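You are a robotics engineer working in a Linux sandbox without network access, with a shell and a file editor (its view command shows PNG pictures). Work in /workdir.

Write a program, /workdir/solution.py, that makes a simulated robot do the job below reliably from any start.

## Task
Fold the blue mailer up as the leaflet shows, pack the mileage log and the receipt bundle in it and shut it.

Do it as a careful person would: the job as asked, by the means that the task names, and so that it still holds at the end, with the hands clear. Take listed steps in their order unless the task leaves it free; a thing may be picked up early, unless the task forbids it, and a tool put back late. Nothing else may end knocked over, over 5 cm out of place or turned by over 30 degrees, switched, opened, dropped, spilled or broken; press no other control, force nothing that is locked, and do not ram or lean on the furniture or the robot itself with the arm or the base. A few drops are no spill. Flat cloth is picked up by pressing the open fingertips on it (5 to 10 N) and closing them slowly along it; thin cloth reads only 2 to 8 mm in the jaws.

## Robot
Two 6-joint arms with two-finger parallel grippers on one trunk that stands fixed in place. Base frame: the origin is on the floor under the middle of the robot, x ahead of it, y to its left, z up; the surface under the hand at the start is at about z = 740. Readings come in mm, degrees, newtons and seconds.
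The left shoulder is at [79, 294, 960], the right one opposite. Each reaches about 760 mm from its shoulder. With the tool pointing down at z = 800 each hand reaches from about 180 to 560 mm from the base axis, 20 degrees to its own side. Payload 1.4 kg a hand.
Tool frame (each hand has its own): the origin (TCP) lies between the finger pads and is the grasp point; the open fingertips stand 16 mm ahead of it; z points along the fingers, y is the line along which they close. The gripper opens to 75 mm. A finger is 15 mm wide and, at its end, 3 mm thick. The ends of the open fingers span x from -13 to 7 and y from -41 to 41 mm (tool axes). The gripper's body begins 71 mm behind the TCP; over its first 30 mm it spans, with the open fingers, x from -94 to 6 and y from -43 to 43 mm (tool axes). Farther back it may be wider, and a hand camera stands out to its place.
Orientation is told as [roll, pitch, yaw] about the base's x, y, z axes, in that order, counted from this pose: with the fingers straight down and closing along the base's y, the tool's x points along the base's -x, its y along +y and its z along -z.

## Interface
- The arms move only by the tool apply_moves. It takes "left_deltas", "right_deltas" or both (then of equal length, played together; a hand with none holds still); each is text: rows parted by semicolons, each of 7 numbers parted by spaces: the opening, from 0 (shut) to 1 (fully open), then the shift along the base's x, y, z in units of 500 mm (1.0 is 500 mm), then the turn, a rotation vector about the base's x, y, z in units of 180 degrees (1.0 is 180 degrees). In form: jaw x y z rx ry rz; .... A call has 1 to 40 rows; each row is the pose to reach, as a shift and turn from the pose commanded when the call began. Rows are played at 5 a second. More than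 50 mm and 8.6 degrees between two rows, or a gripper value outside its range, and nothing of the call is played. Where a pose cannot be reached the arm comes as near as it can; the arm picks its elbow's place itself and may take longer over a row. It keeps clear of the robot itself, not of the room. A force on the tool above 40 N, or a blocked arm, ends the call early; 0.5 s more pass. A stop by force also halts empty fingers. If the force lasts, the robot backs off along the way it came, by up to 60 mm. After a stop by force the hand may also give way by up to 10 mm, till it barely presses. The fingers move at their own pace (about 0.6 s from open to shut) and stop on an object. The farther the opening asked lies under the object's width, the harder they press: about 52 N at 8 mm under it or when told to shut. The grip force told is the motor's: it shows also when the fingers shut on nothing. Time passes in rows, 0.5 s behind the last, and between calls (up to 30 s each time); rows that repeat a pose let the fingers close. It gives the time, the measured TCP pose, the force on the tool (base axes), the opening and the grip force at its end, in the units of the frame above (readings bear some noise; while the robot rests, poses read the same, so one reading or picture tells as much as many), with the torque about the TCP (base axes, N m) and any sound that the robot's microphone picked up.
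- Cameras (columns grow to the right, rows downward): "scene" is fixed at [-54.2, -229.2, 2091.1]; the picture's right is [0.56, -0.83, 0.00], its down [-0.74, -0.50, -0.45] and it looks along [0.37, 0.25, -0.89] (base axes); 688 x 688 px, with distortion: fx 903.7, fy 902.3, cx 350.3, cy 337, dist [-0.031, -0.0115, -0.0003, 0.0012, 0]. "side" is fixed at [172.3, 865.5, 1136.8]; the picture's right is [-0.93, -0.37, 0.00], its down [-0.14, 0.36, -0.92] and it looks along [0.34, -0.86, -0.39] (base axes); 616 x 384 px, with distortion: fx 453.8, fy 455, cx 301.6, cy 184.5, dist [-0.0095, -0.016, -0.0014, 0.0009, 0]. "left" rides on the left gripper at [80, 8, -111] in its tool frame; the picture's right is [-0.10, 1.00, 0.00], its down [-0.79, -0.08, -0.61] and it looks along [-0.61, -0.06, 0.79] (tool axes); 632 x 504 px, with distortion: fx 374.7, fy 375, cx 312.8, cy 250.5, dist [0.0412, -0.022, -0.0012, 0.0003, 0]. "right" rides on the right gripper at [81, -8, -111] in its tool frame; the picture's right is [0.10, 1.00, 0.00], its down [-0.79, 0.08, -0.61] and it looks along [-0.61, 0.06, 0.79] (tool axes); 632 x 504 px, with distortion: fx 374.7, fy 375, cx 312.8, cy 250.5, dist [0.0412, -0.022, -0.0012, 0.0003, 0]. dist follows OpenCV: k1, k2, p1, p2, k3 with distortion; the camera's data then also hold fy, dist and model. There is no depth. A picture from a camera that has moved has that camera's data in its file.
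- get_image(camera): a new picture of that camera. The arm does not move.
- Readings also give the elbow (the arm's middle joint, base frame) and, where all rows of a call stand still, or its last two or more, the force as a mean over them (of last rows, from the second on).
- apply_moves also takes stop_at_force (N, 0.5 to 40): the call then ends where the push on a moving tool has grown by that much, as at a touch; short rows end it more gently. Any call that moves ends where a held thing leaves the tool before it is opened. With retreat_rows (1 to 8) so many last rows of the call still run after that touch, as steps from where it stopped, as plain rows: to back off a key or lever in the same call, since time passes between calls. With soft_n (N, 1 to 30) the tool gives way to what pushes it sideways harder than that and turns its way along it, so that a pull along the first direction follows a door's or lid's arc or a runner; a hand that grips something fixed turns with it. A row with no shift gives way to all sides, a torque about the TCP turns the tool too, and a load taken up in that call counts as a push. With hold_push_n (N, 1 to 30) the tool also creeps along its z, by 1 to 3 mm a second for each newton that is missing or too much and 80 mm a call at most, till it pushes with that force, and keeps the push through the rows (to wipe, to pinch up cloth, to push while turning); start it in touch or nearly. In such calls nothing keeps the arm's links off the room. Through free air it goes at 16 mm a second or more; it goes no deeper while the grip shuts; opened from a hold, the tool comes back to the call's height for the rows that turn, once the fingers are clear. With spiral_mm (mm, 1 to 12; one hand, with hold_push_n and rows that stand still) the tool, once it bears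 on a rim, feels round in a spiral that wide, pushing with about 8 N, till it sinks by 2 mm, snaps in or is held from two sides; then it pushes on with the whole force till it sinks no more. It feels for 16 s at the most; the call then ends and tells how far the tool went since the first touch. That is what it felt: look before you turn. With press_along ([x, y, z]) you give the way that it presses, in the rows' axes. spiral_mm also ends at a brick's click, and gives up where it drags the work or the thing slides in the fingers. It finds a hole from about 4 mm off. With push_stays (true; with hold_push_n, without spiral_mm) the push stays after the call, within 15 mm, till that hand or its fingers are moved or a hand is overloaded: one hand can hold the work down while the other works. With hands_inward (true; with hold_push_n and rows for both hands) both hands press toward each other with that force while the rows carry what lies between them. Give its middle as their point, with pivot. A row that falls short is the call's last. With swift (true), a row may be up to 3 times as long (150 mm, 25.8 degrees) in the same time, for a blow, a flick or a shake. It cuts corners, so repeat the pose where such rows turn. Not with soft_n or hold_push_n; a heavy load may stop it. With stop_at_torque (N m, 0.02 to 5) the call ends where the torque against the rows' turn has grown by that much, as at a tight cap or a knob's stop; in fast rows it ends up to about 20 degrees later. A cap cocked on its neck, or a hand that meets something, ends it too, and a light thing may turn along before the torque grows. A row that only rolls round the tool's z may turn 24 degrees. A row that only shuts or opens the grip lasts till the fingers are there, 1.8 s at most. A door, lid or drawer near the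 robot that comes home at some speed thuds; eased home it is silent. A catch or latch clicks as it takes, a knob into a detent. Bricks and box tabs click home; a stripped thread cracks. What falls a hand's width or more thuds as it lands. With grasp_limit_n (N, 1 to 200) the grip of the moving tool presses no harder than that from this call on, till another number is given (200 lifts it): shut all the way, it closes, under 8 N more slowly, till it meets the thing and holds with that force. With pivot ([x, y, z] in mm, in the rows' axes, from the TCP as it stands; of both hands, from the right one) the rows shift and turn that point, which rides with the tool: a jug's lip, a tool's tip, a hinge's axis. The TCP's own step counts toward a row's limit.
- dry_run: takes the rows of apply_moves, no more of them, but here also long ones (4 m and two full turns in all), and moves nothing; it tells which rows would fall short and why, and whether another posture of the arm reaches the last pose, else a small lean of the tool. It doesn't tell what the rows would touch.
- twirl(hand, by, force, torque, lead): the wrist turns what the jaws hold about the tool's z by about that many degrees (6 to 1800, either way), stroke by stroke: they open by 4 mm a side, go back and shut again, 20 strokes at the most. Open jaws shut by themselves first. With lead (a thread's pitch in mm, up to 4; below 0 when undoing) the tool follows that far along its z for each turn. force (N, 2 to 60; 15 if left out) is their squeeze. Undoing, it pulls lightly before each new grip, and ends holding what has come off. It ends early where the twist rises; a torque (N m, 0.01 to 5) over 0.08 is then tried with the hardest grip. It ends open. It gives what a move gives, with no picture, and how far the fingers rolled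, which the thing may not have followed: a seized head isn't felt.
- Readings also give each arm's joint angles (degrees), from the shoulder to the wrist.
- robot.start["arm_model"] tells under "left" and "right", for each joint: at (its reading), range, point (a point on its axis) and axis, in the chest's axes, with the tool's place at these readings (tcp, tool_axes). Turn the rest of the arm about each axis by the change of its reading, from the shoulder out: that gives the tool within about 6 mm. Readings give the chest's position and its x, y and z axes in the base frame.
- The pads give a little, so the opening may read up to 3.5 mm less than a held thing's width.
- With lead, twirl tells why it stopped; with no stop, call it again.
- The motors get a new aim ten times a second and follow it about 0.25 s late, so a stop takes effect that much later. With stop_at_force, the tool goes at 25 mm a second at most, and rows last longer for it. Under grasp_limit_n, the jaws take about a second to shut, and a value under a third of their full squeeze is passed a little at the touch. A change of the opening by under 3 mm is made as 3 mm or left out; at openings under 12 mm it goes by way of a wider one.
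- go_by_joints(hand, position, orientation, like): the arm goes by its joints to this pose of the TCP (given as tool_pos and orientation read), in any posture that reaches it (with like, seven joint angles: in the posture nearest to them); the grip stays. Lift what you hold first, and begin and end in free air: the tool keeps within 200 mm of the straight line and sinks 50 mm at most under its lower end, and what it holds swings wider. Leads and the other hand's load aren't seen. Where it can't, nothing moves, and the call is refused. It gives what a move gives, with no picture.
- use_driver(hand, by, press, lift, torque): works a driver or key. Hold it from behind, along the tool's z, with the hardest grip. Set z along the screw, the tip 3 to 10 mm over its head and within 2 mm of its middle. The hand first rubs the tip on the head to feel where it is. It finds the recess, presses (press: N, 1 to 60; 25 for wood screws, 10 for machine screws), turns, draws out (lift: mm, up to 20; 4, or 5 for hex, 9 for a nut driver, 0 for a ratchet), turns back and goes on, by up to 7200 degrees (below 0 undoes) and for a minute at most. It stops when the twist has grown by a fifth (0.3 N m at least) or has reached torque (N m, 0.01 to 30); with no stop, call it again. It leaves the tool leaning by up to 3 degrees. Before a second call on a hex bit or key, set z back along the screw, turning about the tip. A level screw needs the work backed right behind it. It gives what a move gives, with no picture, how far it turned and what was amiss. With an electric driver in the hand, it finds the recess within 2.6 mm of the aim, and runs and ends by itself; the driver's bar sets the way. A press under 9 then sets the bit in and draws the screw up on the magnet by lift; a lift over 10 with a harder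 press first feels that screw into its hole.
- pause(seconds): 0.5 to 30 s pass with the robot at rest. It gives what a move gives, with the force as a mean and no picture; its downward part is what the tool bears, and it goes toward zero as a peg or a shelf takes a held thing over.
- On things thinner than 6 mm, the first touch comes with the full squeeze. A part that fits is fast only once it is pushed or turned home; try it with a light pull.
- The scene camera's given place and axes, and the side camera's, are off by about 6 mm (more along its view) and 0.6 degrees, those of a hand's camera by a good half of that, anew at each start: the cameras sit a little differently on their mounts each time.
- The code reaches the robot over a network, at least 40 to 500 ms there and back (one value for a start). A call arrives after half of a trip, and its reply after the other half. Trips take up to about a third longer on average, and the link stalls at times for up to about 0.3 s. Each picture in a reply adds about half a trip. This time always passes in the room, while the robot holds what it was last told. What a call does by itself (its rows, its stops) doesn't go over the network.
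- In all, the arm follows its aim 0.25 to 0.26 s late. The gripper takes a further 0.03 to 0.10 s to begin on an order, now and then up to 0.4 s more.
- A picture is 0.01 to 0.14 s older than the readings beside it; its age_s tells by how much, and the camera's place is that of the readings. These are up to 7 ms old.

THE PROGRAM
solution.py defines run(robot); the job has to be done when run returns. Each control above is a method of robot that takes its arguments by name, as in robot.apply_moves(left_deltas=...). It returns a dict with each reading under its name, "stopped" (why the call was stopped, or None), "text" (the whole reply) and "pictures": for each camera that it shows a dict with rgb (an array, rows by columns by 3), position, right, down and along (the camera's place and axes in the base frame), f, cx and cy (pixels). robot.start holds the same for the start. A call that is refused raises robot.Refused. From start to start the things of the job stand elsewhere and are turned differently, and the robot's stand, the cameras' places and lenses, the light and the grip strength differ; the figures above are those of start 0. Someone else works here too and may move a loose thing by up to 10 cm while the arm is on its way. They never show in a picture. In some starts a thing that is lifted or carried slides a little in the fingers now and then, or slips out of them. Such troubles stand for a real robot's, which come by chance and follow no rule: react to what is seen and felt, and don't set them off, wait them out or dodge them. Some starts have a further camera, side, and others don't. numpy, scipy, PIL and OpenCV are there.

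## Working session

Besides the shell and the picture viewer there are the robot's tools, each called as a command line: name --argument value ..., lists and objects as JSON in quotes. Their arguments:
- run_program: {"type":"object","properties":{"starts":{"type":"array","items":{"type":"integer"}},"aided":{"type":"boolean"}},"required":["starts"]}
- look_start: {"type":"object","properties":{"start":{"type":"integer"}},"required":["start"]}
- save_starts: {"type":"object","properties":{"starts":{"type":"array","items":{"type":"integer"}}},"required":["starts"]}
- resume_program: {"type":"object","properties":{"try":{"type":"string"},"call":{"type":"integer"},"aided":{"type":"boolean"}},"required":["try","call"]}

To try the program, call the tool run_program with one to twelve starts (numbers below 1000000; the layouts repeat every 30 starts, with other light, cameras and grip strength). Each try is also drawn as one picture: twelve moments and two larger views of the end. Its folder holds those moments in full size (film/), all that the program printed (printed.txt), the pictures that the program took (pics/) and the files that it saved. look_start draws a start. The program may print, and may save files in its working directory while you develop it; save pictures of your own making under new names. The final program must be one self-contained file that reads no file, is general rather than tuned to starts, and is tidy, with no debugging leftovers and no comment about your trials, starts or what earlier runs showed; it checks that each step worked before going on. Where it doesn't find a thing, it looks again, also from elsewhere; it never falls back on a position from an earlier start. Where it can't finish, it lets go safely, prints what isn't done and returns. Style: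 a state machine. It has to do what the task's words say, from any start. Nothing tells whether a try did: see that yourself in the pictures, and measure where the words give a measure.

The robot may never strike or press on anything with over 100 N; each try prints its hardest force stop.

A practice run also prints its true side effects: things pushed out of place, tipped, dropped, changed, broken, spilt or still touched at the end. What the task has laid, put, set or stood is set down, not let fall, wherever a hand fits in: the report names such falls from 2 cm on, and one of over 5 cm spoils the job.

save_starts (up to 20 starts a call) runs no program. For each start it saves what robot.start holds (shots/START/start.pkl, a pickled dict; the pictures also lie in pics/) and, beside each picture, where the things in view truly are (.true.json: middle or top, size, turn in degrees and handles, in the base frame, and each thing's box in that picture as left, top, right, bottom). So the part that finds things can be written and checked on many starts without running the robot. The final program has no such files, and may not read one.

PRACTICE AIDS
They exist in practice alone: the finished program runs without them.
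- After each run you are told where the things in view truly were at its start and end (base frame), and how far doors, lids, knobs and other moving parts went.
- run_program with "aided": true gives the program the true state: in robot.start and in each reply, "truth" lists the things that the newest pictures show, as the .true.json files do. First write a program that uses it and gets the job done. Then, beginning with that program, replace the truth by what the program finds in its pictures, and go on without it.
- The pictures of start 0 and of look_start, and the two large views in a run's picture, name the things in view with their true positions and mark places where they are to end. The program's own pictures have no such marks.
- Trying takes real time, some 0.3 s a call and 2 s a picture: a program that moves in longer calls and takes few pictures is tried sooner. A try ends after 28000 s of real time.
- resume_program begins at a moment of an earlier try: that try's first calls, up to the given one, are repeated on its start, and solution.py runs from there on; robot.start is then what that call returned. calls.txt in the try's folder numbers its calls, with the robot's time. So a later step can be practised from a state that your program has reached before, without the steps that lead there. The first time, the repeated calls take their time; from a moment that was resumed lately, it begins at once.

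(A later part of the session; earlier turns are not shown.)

View /workdir/pics/v.png

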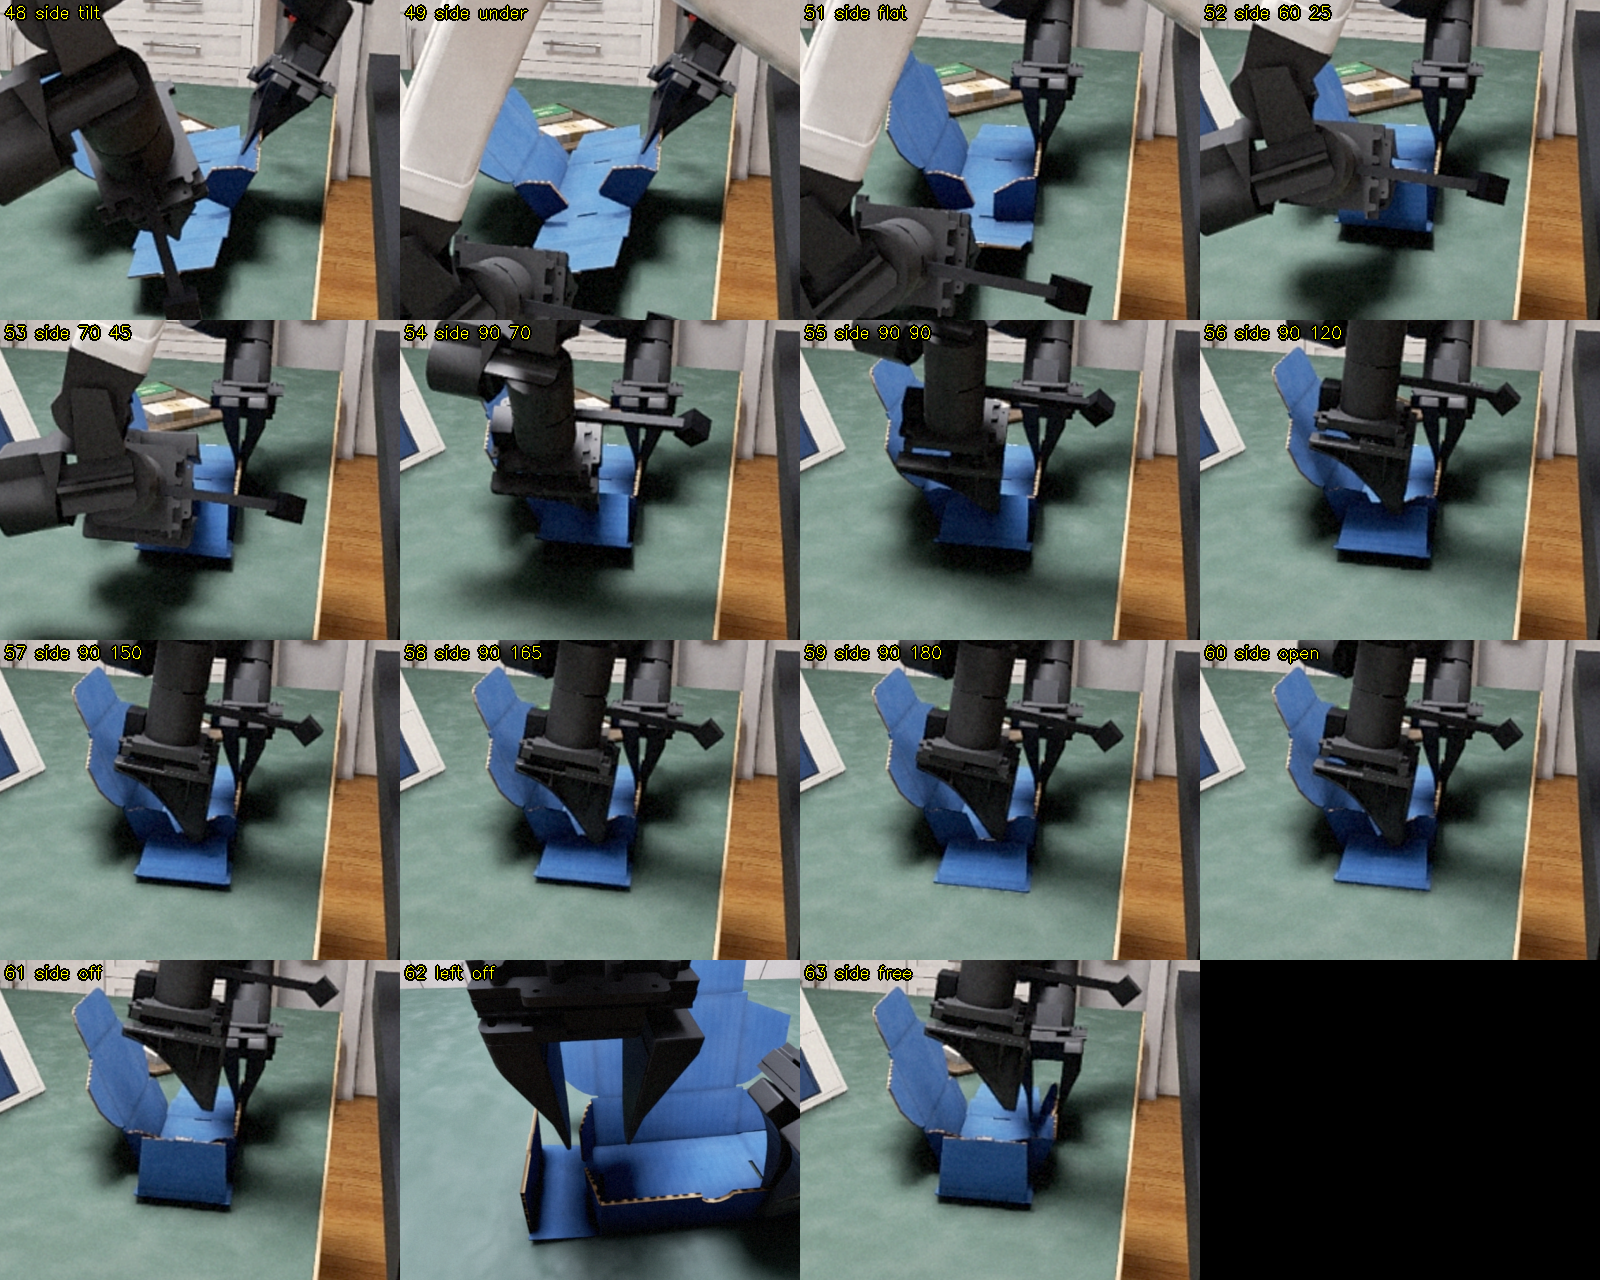

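```bash
cd /workdir; ls; ls src dev; wc -l src/*.py dev/*.py; cat src/a_geom.py src/b_mailer.py
```

```text
dev
lg
pics
runs
shots
solution.py
src
start0
dev:
__pycache__
avg.py
body.py
cal22.pkl
calfit.py
calfit2.py
clear.py
core.py
dbg.py
dv.py
exp.py
fake.py
fitk.py
lagfit.py
lagfit2.py
lagfit3.py
lib.py
mk.py
opt.py
p1.py
p2.py
p3.py
p4.py
rect.py
sheet.py
t1.py
t2.py
t3.py
tips.py
top.py
top2.py
vis0.py

src:
a_geom.py
b_mailer.py
c_vision.py
d_rig.py
e_steps.py
   141 src/a_geom.py
   146 src/b_mailer.py
   289 src/c_vision.py
   262 src/d_rig.py
   167 src/e_steps.py
    17 dev/avg.py
    13 dev/body.py
    36 dev/calfit.py
    40 dev/calfit2.py
    78 dev/clear.py
  1005 dev/core.py
    13 dev/dbg.py
    54 dev/dv.py
    21 dev/exp.py
    36 dev/fake.py
    11 dev/fitk.py
    16 dev/lagfit.py
    24 dev/lagfit2.py
    13 dev/lagfit3.py
   131 dev/lib.py
     3 dev/mk.py
     9 dev/opt.py
    28 dev/p1.py
    37 dev/p2.py
    10 dev/p3.py
    28 dev/p4.py
    18 dev/rect.py
    25 dev/sheet.py
    21 dev/t1.py
     9 dev/t2.py
    17 dev/t3.py
    16 dev/tips.py
    12 dev/top.py
    13 dev/top2.py
    66 dev/vis0.py
  2825 total
import functools
import itertools
import math
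from collections import namedtuple

import cv2
import numpy as np
from numpy.linalg import inv, norm
from scipy.spatial import ConvexHull
from scipy.spatial.distance import cdist

TABLE = 740.0
HANDS = ('left', 'right')
OTHER = {'left': 'right', 'right': 'left'}
SIDE = {'left': 1, 'right': -1}
EX, EY, EZ = np.eye(3)


class Trouble(Exception):
    """A step did not work out."""


# ---------------------------------------------------------------- geometry (mm, degrees)

def sin(a):
    return math.sin(math.radians(a))


def cos(a):
    return math.cos(math.radians(a))


def unit(v):
    v = np.asarray(v, float)
    return v / norm(v, axis=-1, keepdims=True)


def rot(vector):
    return cv2.Rodrigues(np.radians(np.asarray(vector, float)))[0]


def rotvec(R):
    return np.degrees(cv2.Rodrigues(np.ascontiguousarray(R[:3, :3]))[0].ravel())


def frame(R=None, p=None):
    M = np.eye(4)
    if R is not None:
        M[:3, :3] = R
    if p is not None:
        M[:3, 3] = p
    return M


def about(point, vector):
    R = rot(vector)
    return frame(R, point - R @ point)


def put(M, points):
    return np.asarray(points, float) @ M[:3, :3].T + M[:3, 3]


def between(A, B, s):
    return frame(rot(s * rotvec(B[:3, :3] @ A[:3, :3].T)) @ A[:3, :3], A[:3, 3] + s * (B[:3, 3] - A[:3, 3]))


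def apart(A, B):
    return norm(A[:3, 3] - B[:3, 3]), norm(rotvec(A[:3, :3] @ B[:3, :3].T))


def heading(v):
    return math.degrees(math.atan2(v[1], v[0]))


def flat(x, y, yaw, z=TABLE):
    return frame(rot(EZ * yaw), [x, y, z])


def squared_up(R):
    u, _, vt = np.linalg.svd(R)
    return u @ vt


DOWN = np.diag([-1.0, 1.0, -1.0])


def from_rpy(rpy):
    return rot(EZ * rpy[2]) @ rot(EY * rpy[1]) @ rot(EX * rpy[0]) @ DOWN


# ---------------------------------------------------------------- arm

JOINTS = [0, 1, 3, 4, 5, 6]
SERVO_STIFFNESS = np.array([80, 80, 80, 10, 10, 10.0])  # N m per radian
TIP = np.array([1.0, 0.0, 16.0])


class Arm:
    """Kinematics of one arm as its motors read it."""

    def __init__(self, model, chest):
        self.at = np.array(model['at'], float)[JOINTS]
        self.limits = np.array(model['range'], float)[JOINTS]
        self.points = np.array(model['point'], float)[JOINTS] + chest
        self.axes = unit(np.array(model['axis'], float)[JOINTS])
        self.tool = frame(squared_up(np.array(model['tool_axes'], float).T), np.array(model['tcp']) + chest)

    def chain(self, q):
        """Tool pose, and a point on and the direction of each joint's axis."""
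        M, points, axes = np.eye(4), [], []
        for point, axis, turn in zip(self.points, self.axes, q - self.at):
            points.append(put(M, point))
            axes.append(M[:3, :3] @ axis)
            M = M @ about(point, axis * turn)
        return M @ self.tool, np.array(points), np.array(axes)

    def forward(self, q):
        return self.chain(q)[0]

    def solve(self, pose, q):
        """Joint angles near q for a pose, and what is left of the error."""
        for _ in range(40):
            M, points, axes = self.chain(q)
            error = np.r_[pose[:3, 3] - M[:3, 3], 200 * np.radians(rotvec(pose[:3, :3] @ M[:3, :3].T))]
            if np.abs(error).max() < 0.03:
                break
            J = np.vstack([np.cross(axes, M[:3, 3] - points).T, 200 * axes.T])
            step = np.degrees(np.linalg.solve(J.T @ J + 25 * np.eye(6), J.T @ error))
            q = np.clip(q + step * min(1, 25 / np.abs(step).max()), *self.limits.T)
        return q, norm(error)

    def spare(self, q):
        """Degrees left to the nearest joint limit."""
        return np.minimum(q - self.limits[:, 0], self.limits[:, 1] - q).min()

    def give(self, q, force, at):
        """How far the soft joints give way while the tool's point `at` pushes with a force."""
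        M, points, axes = self.chain(q)
        return np.degrees(np.cross(axes, put(M, at) - points) @ force / 1000 / SERVO_STIFFNESS)


# ---------------------------------------------------------------- mailer
# Its frame: origin under the middle of the base, x toward the lid, y to the left, z up.

CARD = 3.0
WALL_X, WALL_H = 46.5, 55.0
EAR_Y, OUTER_Y, TOP_Y, INNER_Y, STRIP_END = 79.9, 83.3, 138.3, 145.2, 198.0
LID_X, TUCK_X, WING_Y = 101.5, 191.0, 72.0

# hinge: a point of the crease; out: the way the panel runs from it; cuts: its cut edges, counterclockwise.
Panel = namedtuple('Panel', 'parent hinge out outline cuts')


def both_sides(half):
    return [(x, -y) for x, y in half[::-1] if y] + half


def build_panels():
    panels = {}

    def add(name, parent, hinge, out, cuts, sx=1, sy=1):
        cuts = [np.array(cut, float)[::sx * sy] * [sx, sy] for cut in cuts[::sx * sy]]
        panels[name] = Panel(parent, np.array([hinge[0] * sx, hinge[1] * sy, CARD / 2]),
                             np.array([out[0] * sx, out[1] * sy, 0.0]), np.vstack(cuts), cuts)

    def corners(*points):
        return [[p] for p in points]

    add('base', None, (0, 0), (1, 0),
        corners((WALL_X, -OUTER_Y), (WALL_X, OUTER_Y), (-WALL_X, OUTER_Y), (-WALL_X, -OUTER_Y)))
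    rim = both_sides([(90.7, 0), (91.5, 4.2), (93.8, 7.8), (97.3, 10.1), (101.5, 11), (101.5, EAR_Y)])
    add('front wall', 'base', (WALL_X, 0), (1, 0), [[(WALL_X, -EAR_Y)], rim, [(WALL_X, EAR_Y)]], sx=-1)
    add('back wall', 'base', (WALL_X, 0), (1, 0),
        corners((WALL_X, -EAR_Y), (LID_X, -EAR_Y), (LID_X, EAR_Y), (WALL_X, EAR_Y)))
    add('lid', 'back wall', (LID_X, 0), (1, 0),
        corners((LID_X, -WING_Y), (TUCK_X, -WING_Y), (TUCK_X, WING_Y), (LID_X, WING_Y)))
    add('tuck flap', 'lid', (TUCK_X, 0), (1, 0),
        [both_sides([(241, 43), (238.7, 53), (233.5, 60.5), (226, 65.4), (217, 67), (TUCK_X, 67)])])
    ear = [(99.3, EAR_Y), (98.6, 97), (84, 122), (54, 122), (50, 118), (50, EAR_Y)]
    wing = [(185.3, WING_Y), (170, 117.5), (143, 117.5), (135, 112.5), (128, 107.5), (121, 101.8), (115.5, 96.3),
            (111, 90.5), (107.8, 85.5), (105.6, 79), (104.8, WING_Y)]
    for hand, s in SIDE.items():
        add(hand + ' front ear', 'front wall', (0, EAR_Y), (0, 1), [ear], sx=-1, sy=s)
        add(hand + ' back ear', 'back wall', (0, EAR_Y), (0, 1), [ear], sy=s)
        add(hand + ' lid wing', 'lid', (0, WING_Y), (0, 1), [wing], sy=s)
        add(hand + ' outer wall', 'base', (0, OUTER_Y), (0, 1),
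            [[(48, OUTER_Y), (48, TOP_Y)], [(-48, TOP_Y), (-48, OUTER_Y)]], sy=s)
        add(hand + ' wall top', hand + ' outer wall', (0, TOP_Y), (0, 1),
            [[(44, TOP_Y), (44, INNER_Y)], [(-44, INNER_Y), (-44, TOP_Y)]], sy=s)
        add(hand + ' inner wall', hand + ' wall top', (0, INNER_Y), (0, 1),
            [[(44, INNER_Y), (41, STRIP_END), (11, STRIP_END)], [(-11, STRIP_END), (-41, STRIP_END), (-44, INNER_Y)]],
            sy=s)
    return panels


PANELS = build_panels()
NAMES = list(PANELS)
CREASES = NAMES[1:]


def lineage(name):
    return [] if name == 'base' else lineage(PANELS[name].parent) + [name]


def unfolded(angles):
    """Each panel's pose in the mailer's frame, given the fold angles by name."""
    poses = {'base': np.eye(4)}
    for name in CREASES:
        panel = PANELS[name]
        poses[name] = poses[panel.parent] @ about(panel.hinge, np.cross(panel.out, EZ) * angles.get(name, 0))
    return poses


def edge_samples(spacing=4.0):
    """Points along all cut edges of the flat blank: panel number, place, outward direction."""
    which, places, outward = [], [], []
    slots = [np.array([(-11, s * 76.3 - 2.5), (-11, s * 76.3 + 2.5), (11, s * 76.3 + 2.5), (11, s * 76.3 - 2.5),
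                       (-11, s * 76.3 - 2.5)]) for s in (1, -1)]
    for k, name in enumerate(NAMES):
        for cut in slots if name == 'base' else PANELS[name].cuts:
            for a, b in zip(cut, cut[1:]):
                n = max(1, int(norm(b - a) / spacing))
                for i in range(n):
                    which.append(k)
                    places.append([*(a + (b - a) * (i + 0.5) / n), CARD / 2])
                    outward.append(np.cross([*unit(b - a), 0], EZ))
    return np.array(which), np.array(places), np.array(outward)


def panel_map():
    """The flat blank at two pixels a millimetre, each pixel holding its panel's number (255 outside)."""
    image = np.full((1000, 1000), 255, np.uint8)
    for k, name in enumerate(NAMES):
        cv2.fillPoly(image, [np.round((PANELS[name].outline + 250) * 2).astype(np.int32)], k)
    return image


EDGE_PANEL, EDGE_PLACE, EDGE_OUT = edge_samples()
PANEL_MAP = panel_map()
CARRIED = np.array([[crease in lineage(name) for crease in CREASES] for name in NAMES], int)


def panel_at(points):
    index = np.clip(np.round((points[..., :2] + 250) * 2), 0, 999).astype(int)
    return PANEL_MAP[index[..., 1], index[..., 0]]


def first_hit(poses, eye, targets):
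    """For rays from the eye: the share of the way to each target at which they meet a panel, and which."""
    share, which = np.full(len(targets), np.inf), np.full(len(targets), -1)
    for k, name in enumerate(NAMES):
        back = inv(poses[name])
        start, way = put(back, eye), (targets - eye) @ back[:3, :3].T
        s = (CARD / 2 - start[2]) / np.where(np.abs(way[:, 2]) < 1e-6, 1e-6, way[:, 2])
        hit = (s > 0) & (s < share) & (panel_at(start + way * s[:, None]) == k)
        share[hit], which[hit] = s[hit], k
    return share, which



def face_samples(step=10):
    places = np.mgrid[-100:241:step, -195:196:step].reshape(2, -1).T.astype(float)
    places = places[panel_at(places) != 255]
    return np.r_[panel_at(places), EDGE_PANEL[::2]], np.vstack([np.c_[places, [CARD / 2] * len(places)], EDGE_PLACE[::2]])


FACE_PANEL, FACE_PLACE = face_samples()


def card_points(angles):
    """Points all over the card, in the mailer's frame."""
    poses = np.array(list(unfolded(angles).values()))[FACE_PANEL]
    return np.einsum('nij,nj->ni', poses[:, :3, :3], FACE_PLACE) + poses[:, :3, 3]


def fold_axes(name, angle):
    """At a fold angle: the way the panel runs from its crease and the way it folds, in its parent's frame."""
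    out = PANELS[name].out
    return out * cos(angle) + EZ * sin(angle), EZ * cos(angle) - out * sin(angle)


def crease_moment(name, angle):
    """N mm that it takes to fold a crease this far."""
    length = {'wall': 160 if 'outer' not in name and 'inner' not in name else 92, 'lid': 144, 'flap': 134, 'ear': 49,
              'wing': 80, 'top': 88}[name.split()[-1]]
    return 0.034 * length * max(0, min(angle, 9 + 0.4 * angle))
```

```bash
cd /workdir; cat src/d_rig.py src/e_steps.py
```

```text
# ---------------------------------------------------------------- the robot

FULL_WIDTH = 75.0
# pose: where the tool truly is to be; width: the opening in mm; loads: pairs of a force that it exerts and where.
Way = namedtuple('Way', 'pose width loads', defaults=(None, ()))


def aim(place, z, x=None, y=None, at=TIP):
    """Tool pose with its point `at` on a place, pointing along z, its x or y as near as can be to the one given."""
    z = unit(z)
    y = unit(np.cross(z, x if y is None else np.cross(y, z)))
    R = np.array([np.cross(y, z), y, z]).T
    return frame(R, np.asarray(place, float) - R @ at)


def lean(tilt, toward, camera):
    """A hand with the fingers down and its camera toward one heading, then tilted toward another."""
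    upright = aim([0, 0, 0], -EZ, x=[cos(camera), sin(camera), 0])[:3, :3]
    return rot(tilt * np.array([-sin(toward), cos(toward), 0])) @ upright


def pad(finger, width):
    """The end of one finger's pad in the tool's frame."""
    return TIP + [0, finger * width / 2, 0]


def shifted(way, by):
    return way._replace(pose=frame(p=by) @ way.pose, loads=())


def raised(way, height):
    return shifted(way, height * EZ)


def drawn_back(way, length):
    return shifted(way, -length * way.pose[:3, 2])


def pressing(way, force):
    return way._replace(loads=[(np.asarray(force, float), TIP)])


def grid(*ranges, step=20):
    axes = [np.linspace(a, b, 1 + math.ceil((b - a) / step)) for a, b in ranges]
    return np.stack(np.meshgrid(*axes), -1).reshape(-1, len(ranges))


TRUNK = np.vstack([grid((160, 160), (-440, 440), (790, 850)), grid((60, 160), (-440, 440), (850, 850))])


@functools.cache
def hand_planes(width):
    return [np.unique(ConvexHull(hull).equations.round(4), axis=0) for hull in hand_hulls(width)]


@functools.cache
def hand_points(width):
    return np.vstack([a + (b - a) * s for hull in hand_hulls(width) for a in hull for b in hull
                      for s in (0, 0.25, 0.5)]).round()[::2]


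@functools.cache
def finger_points(width):
    return np.vstack([np.linspace(a, b, 50) for hull in hand_hulls(width)[:2] for a, b in itertools.combinations(hull, 2)])


def hand_gap(pose, width, points):
    """How far a hand stays from a cloud of points."""
    local = put(inv(pose), points)
    local = local[np.abs(local - [0, 0, -90]).max(1) < 190]
    return min((local @ planes[:, :3].T + planes[:, 3]).max(1).min(initial=90) for planes in hand_planes(round(width)))


class Rig:
    """Moves the hands to true poses and keeps the belief up to date."""

    def __init__(self, robot):
        self.robot, self.reading = robot, robot.start
        chest = np.array(robot.start['chest position'], float).round()
        self.arms = {hand: Arm(robot.start['arm_model'][hand], chest) for hand in HANDS}
        self.belief = Belief(self.arms)
        self.holder, self.held, self.room = None, None, np.zeros((0, 3))
        self.told = {hand: self.read_pose(hand) for hand in HANDS}
        self.told_joints = {hand: self.joints(hand) for hand in HANDS}
        self.told_width = {hand: min(FULL_WIDTH, self.width(hand)) for hand in HANDS}
        self.goal = {hand: Way(self.tool(hand), self.told_width[hand]) for hand in HANDS}

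    def read_pose(self, hand):
        return frame(from_rpy(self.reading[hand + '_orientation']), self.reading[hand + '_tool_pos'])

    def joints(self, hand):
        return self.arms[hand].solve(self.read_pose(hand), np.array(self.reading[hand + '_joint angles'])[JOINTS])[0]

    def width(self, hand):
        return self.reading[hand + '_width']

    def tool(self, hand):
        return self.belief.tool(hand, self.joints(hand))

    def order_for(self, hand, way, near):
        """The joint angles to command so that the soft arm comes to lie as the way asks."""
        q, error = self.belief.joints_for(hand, way.pose, near)
        if error > 2 or self.arms[hand].spare(q) < 1:
            raise Trouble(f'the {hand} hand cannot reach {way.pose[:3, 3].round()}')
        return q + sum(self.arms[hand].give(q, force, at) for force, at in way.loads)

    def move(self, step=12, turn=5, hold=0, grip=None, **paths):
        """Takes one hand or both through lists of ways, by at most `step` mm and `turn` degrees a row."""
        rows = {hand: [] for hand in paths}
        last = {hand: (self.told[hand], self.told_width[hand], self.told_joints[hand]) for hand in paths}
        for i in range(max(map(len, paths.values()))):
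            ahead = {}
            for hand, ways in paths.items():
                way = ways[min(i, len(ways) - 1)]
                q = self.order_for(hand, way, last[hand][2])
                ahead[hand] = (self.arms[hand].forward(q), last[hand][1] if way.width is None else way.width, q)
            gaps = np.array([apart(last[hand][0], ahead[hand][0]) for hand in paths]) / [step, turn]
            count = max(1, math.ceil(gaps.max() - 1e-6))
            for hand in paths:
                (A, a, qa), (B, b, qb) = last[hand], ahead[hand]
                rows[hand] += [(between(A, B, s), a + s * (b - a), qa + s * (qb - qa))
                               for s in np.arange(1, count + 1) / count]
            last = ahead
        for hand in paths:
            rows[hand] += rows[hand][-1:] * hold
            self.goal[hand] = paths[hand][-1]._replace(width=last[hand][1])
        for first in range(0, len(rows[hand]), 40):
            self.play({hand: rows[hand][first:first + 40] for hand in paths}, grip)

    def play(self, rows, grip):
        call = {} if grip is None else {'grasp_limit_n': grip}
        for hand, part in rows.items():
            told = self.told[hand]
            call[hand + '_deltas'] = ';'.join(
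                ' '.join(f'{v:.6f}' for v in (min(1, max(0, width / FULL_WIDTH)), *(pose[:3, 3] - told[:3, 3]) / 500,
                                              *rotvec(pose[:3, :3] @ told[:3, :3].T) / 180))
                for pose, width, _ in part)
        self.reading = self.robot.apply_moves(**call)
        for hand, part in rows.items():
            self.told[hand], self.told_width[hand], self.told_joints[hand] = part[-1]
        if self.holder:
            self.belief.put_root(self.tool(self.holder) @ self.held)
        if self.reading['stopped'] or 'out of reach' in self.reading['text']:
            for hand in rows:
                self.told[hand], self.told_joints[hand] = self.read_pose(hand), self.joints(hand)
                self.goal[hand] = Way(self.tool(hand), self.told_width[hand])
            raise Trouble(f'a move was cut short: {self.reading["stopped"] or "out of reach"}')

    def reaches(self, hand, way, spare=3):
        q, error = self.belief.joints_for(hand, way.pose, self.told_joints[hand])
        return error < 0.5 and self.arms[hand].spare(q) > spare and hand_gap(way.pose, way.width or 0, TRUNK) > 25

    def arm_points(self, hand, q):
        """Points along the forearm and the wrist."""
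        joints = self.arms[hand].chain(q + self.belief.x[Belief.OFFSETS[hand]])[1]
        return np.vstack([np.linspace(joints[2], joints[3], 7), joints[4:]])

    def route_gap(self, hand, route, width, things):
        """The least room that hand and arm have on the way, leaving out where it begins and ends."""
        other = OTHER[hand]
        beside = put(self.tool(other), hand_points(round(self.told_width[other])))
        other_arm, gaps = self.arm_points(other, self.told_joints[other]), []
        for q in route:
            pose, arm = self.belief.tool(hand, q), self.arm_points(hand, q)
            gaps.append(min(hand_gap(pose, width, things), hand_gap(pose, width, TRUNK) - 14,
                            hand_gap(pose, width, beside) - 14, hand_gap(pose, width, other_arm) - 55,
                            put(pose, hand_points(round(width)))[:, 2].min() - TABLE,
                            cdist(arm, things).min() - 45, cdist(arm, beside).min() - 55, cdist(arm, other_arm).min() - 100))
        return np.min(np.array(gaps) - np.minimum(0, np.minimum(gaps[0], gaps[-1]) - 16))

    def go(self, hand, way):
        """Takes an empty hand through the air to a way, round whatever is in between."""
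        here = self.goal[hand]._replace(loads=())
        way = way._replace(width=here.width if way.width is None else way.width, loads=())
        things = np.vstack([put(self.belief.mailer(), card_points(self.belief.angles())), self.room])
        outward = [0, SIDE[hand], 0.6]
        detours = [lambda w: w, lambda w: drawn_back(w, 70), lambda w: raised(w, 90),
                   lambda w: shifted(drawn_back(w, 40), np.multiply(outward, 100)), lambda w: raised(drawn_back(w, 70), 130)]
        pairs = sorted(itertools.product(range(len(detours)), repeat=2), key=sum)
        best = (-np.inf, None)
        for stops in ([[detours[a](here), detours[b](way)] for a, b in pairs]
                      + [[detours[a](here), self.parked(hand), detours[b](way)] for a, b in pairs]):
            route = [self.told_joints[hand]]
            try:
                for stop in stops + [way]:
                    q = self.order_for(hand, stop, route[-1])
                    route += list(np.linspace(route[-1], q, 1 + math.ceil(np.abs(q - route[-1]).max() / 5 - 0.01))[1:])
            except Trouble:
                continue
            gap = self.route_gap(hand, route, max(here.width, way.width), things)
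            if gap > best[0]:
                best = (gap, route)
            if gap > 14:
                break
        if best[0] < 0:
            raise Trouble(f'the {hand} hand finds no clear way to {way.pose[:3, 3].round()}')
        self.move(step=40, turn=8, **{hand: [Way(self.belief.tool(hand, q), way.width) for q in best[1][1:]] + [way]})

    def parked(self, hand):
        return Way(frame(lean(0, 0, 180 + SIDE[hand] * 30), [270, SIDE[hand] * 430, 950]))

    def park(self, *hands):
        for hand in hands:
            self.go(hand, self.parked(hand))

    def at(self, place, R, width=None, point=TIP):
        """A way given in the mailer's frame."""
        return Way(self.belief.mailer() @ frame(R, np.asarray(place, float) - R @ point), width)

    def against(self, name, angle, spot, R, gap=0, angles=None):
        """The way in which shut fingers, turned as R in the mailer's frame, push a panel to an angle from outside.
        The spot is a point of the panel as it lies flat."""
        panel = unfolded({**self.belief.angles(), **(angles or {}), name: angle})[name]
        pose = frame(R, put(panel, [*spot, 0]) - R @ TIP)
        points = put(inv(panel) @ pose, finger_points(0))
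        points = points[(panel_at(points) == NAMES.index(name)) & (points[:, 2] < 30)]
        first = points[points[:, 2].argmax()]
        pose = self.belief.mailer() @ frame(p=-panel[:3, 2] * (first[2] + gap)) @ pose
        lever = (first - PANELS[name].hinge) @ PANELS[name].out
        force = self.belief.mailer()[:3, :3] @ panel[:3, 2] * crease_moment(name, angle) / lever
        return Way(pose, 0, [] if gap else [(force, TIP)])

    def miss(self, hand):
        """How far the fingertips are from where they should be."""
        return put(self.goal[hand].pose, TIP) - put(self.tool(hand), TIP)

    def insist(self, hand, within=2.0, most=15.0):
        """Makes up for what the soft arm still lacks."""
        goal, extra = self.goal[hand], np.zeros(3)
        for _ in range(4):
            if norm(self.miss(hand)) < within:
                break
            extra += 0.9 * self.miss(hand)
            extra *= min(1, most / norm(extra))
            self.move(hold=1, **{hand: [goal._replace(pose=frame(p=extra) @ goal.pose)]})
            self.goal[hand] = goal

    def carry(self, *poses, **pace):
        """Takes the held mailer through poses."""
        self.move(**pace, **{self.holder: [Way(pose @ inv(self.held)) for pose in poses]})

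    def look(self, camera, reach=25):
        seen = self.belief.see_mailer(self.picture(camera), reach)
        self.carry_with(self.holder)
        return seen

    def carry_with(self, hand, panel=None):
        self.belief.hang_from(panel or self.belief.root)
        self.holder, self.held = hand, inv(self.tool(hand)) @ self.belief.root_pose() if hand else None

    def picture(self, camera):
        picture = Picture(camera, self.robot.get_image(camera=camera)['pictures'][camera])
        if camera in HANDS:
            picture.mount = inv(self.read_pose(camera)) @ picture.pose
            picture.joints, picture.width = self.joints(camera), self.width(camera)
        back = inv(self.belief.camera(picture))
        for hand in HANDS:
            hulls = hand_hulls(self.width(hand))[:3 if hand == camera else None]
            picture.hide([put(back @ self.tool(hand), hull) for hull in hulls], 15 if camera in HANDS else 7)
        return picture



# ---------------------------------------------------------------- the job

SLOT_Y = 76.3
DEEP = -26.0  # how far onto the base the fingertips reach from the front wall's edge


HANDOVER = frame(rot(EZ * 55) @ rot(EY * 10), [345, 115, 950])


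def aloft(angle):
    """Where the mailer is held while its back wall is at this angle: from upright like a door to level."""
    return frame(rot(EZ * 82) @ rot(EX * (85 - angle / 2)), [350, 65, 1065])


def front_wall_pose(angle):
    """Where the front wall is held while the base is turned up against it by this angle."""
    s = angle / 135
    return frame(rot(EZ * (44 + 22 * s)) @ rot(EY * (30 - 8 * s)) @ rot(EX * (33 + 16 * s)), [425, 40, 975])


def folded(name, angle):
    return unfolded({name: angle})[name]


class Job(Rig):
    def find_mailer(self):
        self.move(step=40, turn=8, **{hand: [self.parked(hand)._replace(width=FULL_WIDTH)] for hand in HANDS})
        picture = self.picture('scene')
        pose, fit = find_blank(picture, self.belief.camera(picture), (100, 600), (-300, 500), np.arange(-60, 61, 3))
        self.belief.lay_mailer(10, 3, pose)
        self.belief.see_mailer(picture, 8)

    def calibrate(self):
        for hand, s in SIDE.items():
            for place, z, x in (((10, s * 20, 170), (0, -s * 0.15, -1), (-0.3, s, 0)),
                                ((30, s * 70, 110), (0.1, -s * 0.1, -1), (-1, s * 0.3, 0)),
                                ((-10, s * 30, 90), (0, -s * 0.5, -1), (0, s, 0))):
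                views = [Way(self.belief.mailer() @ aim(place, np.add(z, [0.4 * k, -s * k, 0]), x=x))
                         for k in (0, 0.2, 0.4, 0.6)]
                self.go(hand, next((view for view in views if self.reaches(hand, view)), views[-1]))
                picture = self.picture(hand)
                self.belief.see_fingertips(picture)
                self.belief.see_mailer(picture, 45)
            self.park(hand)

    def tip_on_mailer(self, hand):
        return put(inv(self.belief.mailer()) @ self.tool(hand), TIP)

    def take_by_slot(self):
        """Puts the left fingertips into a tab's slot and spreads them."""
        R = lean(0, 0, 180)
        s = next(s for s in (1, -1) if self.reaches('left', self.at([0, s * SLOT_Y, 0], R, 0)))
        self.go('left', self.at([0, s * SLOT_Y, 28], R, 0))
        self.belief.lay_mailer(2, 1)
        self.look('left')

        def tap(y):
            way = self.at([0, s * y, CARD], R, 0)
            self.move(step=6, hold=1, left=[raised(way, 7), way, pressing(way, -5 * EZ)])
            return self.tip_on_mailer('left')

        level = tap(68)[2]
        for y in (0, 2, -2, 4, -4, 1, -1, 3):
            if tap(77.3 + y)[2] < level - 1.6:
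                break
        else:
            raise Trouble('the fingertips do not find the slot')
        self.move(hold=3, left=[self.goal['left']._replace(width=12)])
        self.carry_with('left')

    def lift_blank(self):
        start = self.belief.mailer()
        back = frame(p=[340 - start[0, 3], 0, 0]) @ start
        self.carry(frame(p=25 * EZ) @ start, step=8)
        self.carry(frame(p=60 * EZ) @ start, frame(p=200 * EZ) @ back, HANDOVER, step=15, turn=4)

    def pinch_base(self):
        self.belief.loosen(Belief.PLACE, [2, 2, 2, 2, 2, 1])
        self.look('left')
        R = aim([0, 0, 0], EX, x=-EY)[:3, :3]
        self.go('right', self.at([-125, 0, 1.5], R, 50))
        self.move(right=[self.at([-50, 0, 1.5], R, 24), self.at([DEEP, 0, 1.5], R, 24)], step=8, hold=1)
        self.move(right=[self.goal['right']._replace(width=0)], hold=4)
        self.carry_with('right')

    def leave_slot(self):
        """The fingertips are wedged in the slot: rocking pries them out."""
        way = self.goal['left']
        for angle in (16, 24, 32, 40):
            self.move(step=6, hold=1, left=[raised(way._replace(pose=way.pose @ about(TIP, EX * angle)), angle / 2.4)])
            if self.width('left') > 5:
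                return self.move(left=[drawn_back(self.goal['left'], 30)])
        raise Trouble('the fingertips stay in the slot')

    def pinch_strip(self, hand):
        s = SIDE[hand]
        R = aim([0, 0, 0], -s * EY, x=-EX)[:3, :3]
        self.go(hand, self.at([-15, s * 230, CARD / 2], R, 50))
        self.move(step=10, hold=1, **{hand: [self.at([-15, s * 185, CARD / 2], R, 50),
                                             self.at([-15, s * 135, CARD / 2], R, 26)]})
        self.grip(hand, 0)

    def grip(self, hand, width):
        self.move(hold=3, **{hand: [self.goal[hand]._replace(width=width)]})

    def pinch_front_wall(self):
        self.carry_with('left')
        self.grip('right', 16)
        R = aim([0, 0, 0], [cos(22), sin(22), 0], x=-EY)[:3, :3]
        self.move(step=8, hold=1, right=[self.at([-WALL_X - 16, -48, CARD / 2], R)])
        self.grip('right', 0)
        self.carry_with('right', 'front wall')

    def turn_front_wall(self, angles, strip):
        self.move(step=12, turn=5, right=[Way(front_wall_pose(a) @ inv(self.held)) for a in angles],
                  left=[Way(front_wall_pose(a) @ inv(folded('front wall', a)) @ strip) for a in angles])
        self.belief.expect('front wall', angles[-1], 4)

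    def set_down(self, place, high=1):
        upright = place @ folded('front wall', 90)
        if high:
            self.carry(frame(p=130 * EZ) @ upright, frame(p=55 * EZ) @ upright, step=20, turn=6)
        self.carry(upright, step=8)
        self.move(hold=2, right=[pressing(self.goal['right'], -10 * EZ)])
        self.belief.expect('front wall', 90, 3)
        self.belief.lay_mailer(3, 2)
        self.holder = None

    def ear_way(self, hand, wall, angle, gap=0):
        s = SIDE[hand]
        toward = s * (95 + 0.23 * angle)
        R = lean(50, s * 92, s * 122) if wall == 'front' else lean(52, toward, toward + s * 90)
        spot = [(WALL_X + 24) * (-1 if wall == 'front' else 1), s * (EAR_Y + 31)]
        return self.against(f'{hand} {wall} ear', angle, spot, R, gap)

    def roll_way(self, hand, outer, curl, width=None, tilt=None):
        """One fingertip curls the inner wall over while the other keeps the outer wall up."""
        s = SIDE[hand]
        poses = unfolded({hand + ' outer wall': outer, hand + ' wall top': curl / 2, hand + ' inner wall': curl / 2})
        inner, wall = poses[hand + ' inner wall'], poses[hand + ' outer wall']
        high = np.interp(curl, [110, 180], [42, 22])
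        upper, lower = put(inner, [-6, s * (INNER_Y + 34), 0]), put(wall, [-6, s * (OUTER_Y + high), 0])
        across = lower - upper
        slope = min(66, max(0, math.degrees(math.atan2(-across[2], s * across[1]))))
        width = norm(across) if width is None else width
        R = lean(slope, s * 90, 180) @ rot(EY * (np.interp(curl, [60, 140], [0, -8]) if tilt is None else tilt))
        curling = crease_moment(hand + ' wall top', curl / 2) / 36
        propping = (crease_moment(hand + ' outer wall', outer) - curling * (36 + 55 * cos(curl))) / np.interp(slope, [0, 15], [55, high])
        force = curling * inner[:3, 2] + max(0, propping) * wall[:3, 2]
        way = self.at(upper, R, width, pad(-s, width))
        return pressing(way, self.belief.mailer()[:3, :3] @ force)

    def under_back_wall(self, angle, gap=0, fix=(0, 0, 0)):
        along, inward = fold_axes('back wall', angle)
        slant, off = 20 + angle / 10, 62 - angle / 10
        back = (EY * cos(slant) - along * sin(slant)) * cos(off) - inward * sin(off)
        pose, tip = aloft(angle), [WALL_X, 45, CARD / 2] + 53 * along - (2 + gap) * inward
        push = pose[:3, :3] @ inward * crease_moment('back wall', angle) / 53 * (gap == 0)
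        camera = rot(EY * -(26 + 0.4 * angle)) @ -EX
        return (pressing(Way(pose @ aim(tip + fix, -back, x=camera), 0), push),
                Way(pose @ inv(self.held), None, [(-push, put(self.held, tip))]))

    def turn_back_wall(self, angles, gap=0, fix=(0, 0, 0)):
        left, right = zip(*[self.under_back_wall(angle, gap, fix) for angle in angles])
        self.move(left=left, right=right, step=12, turn=6)
```

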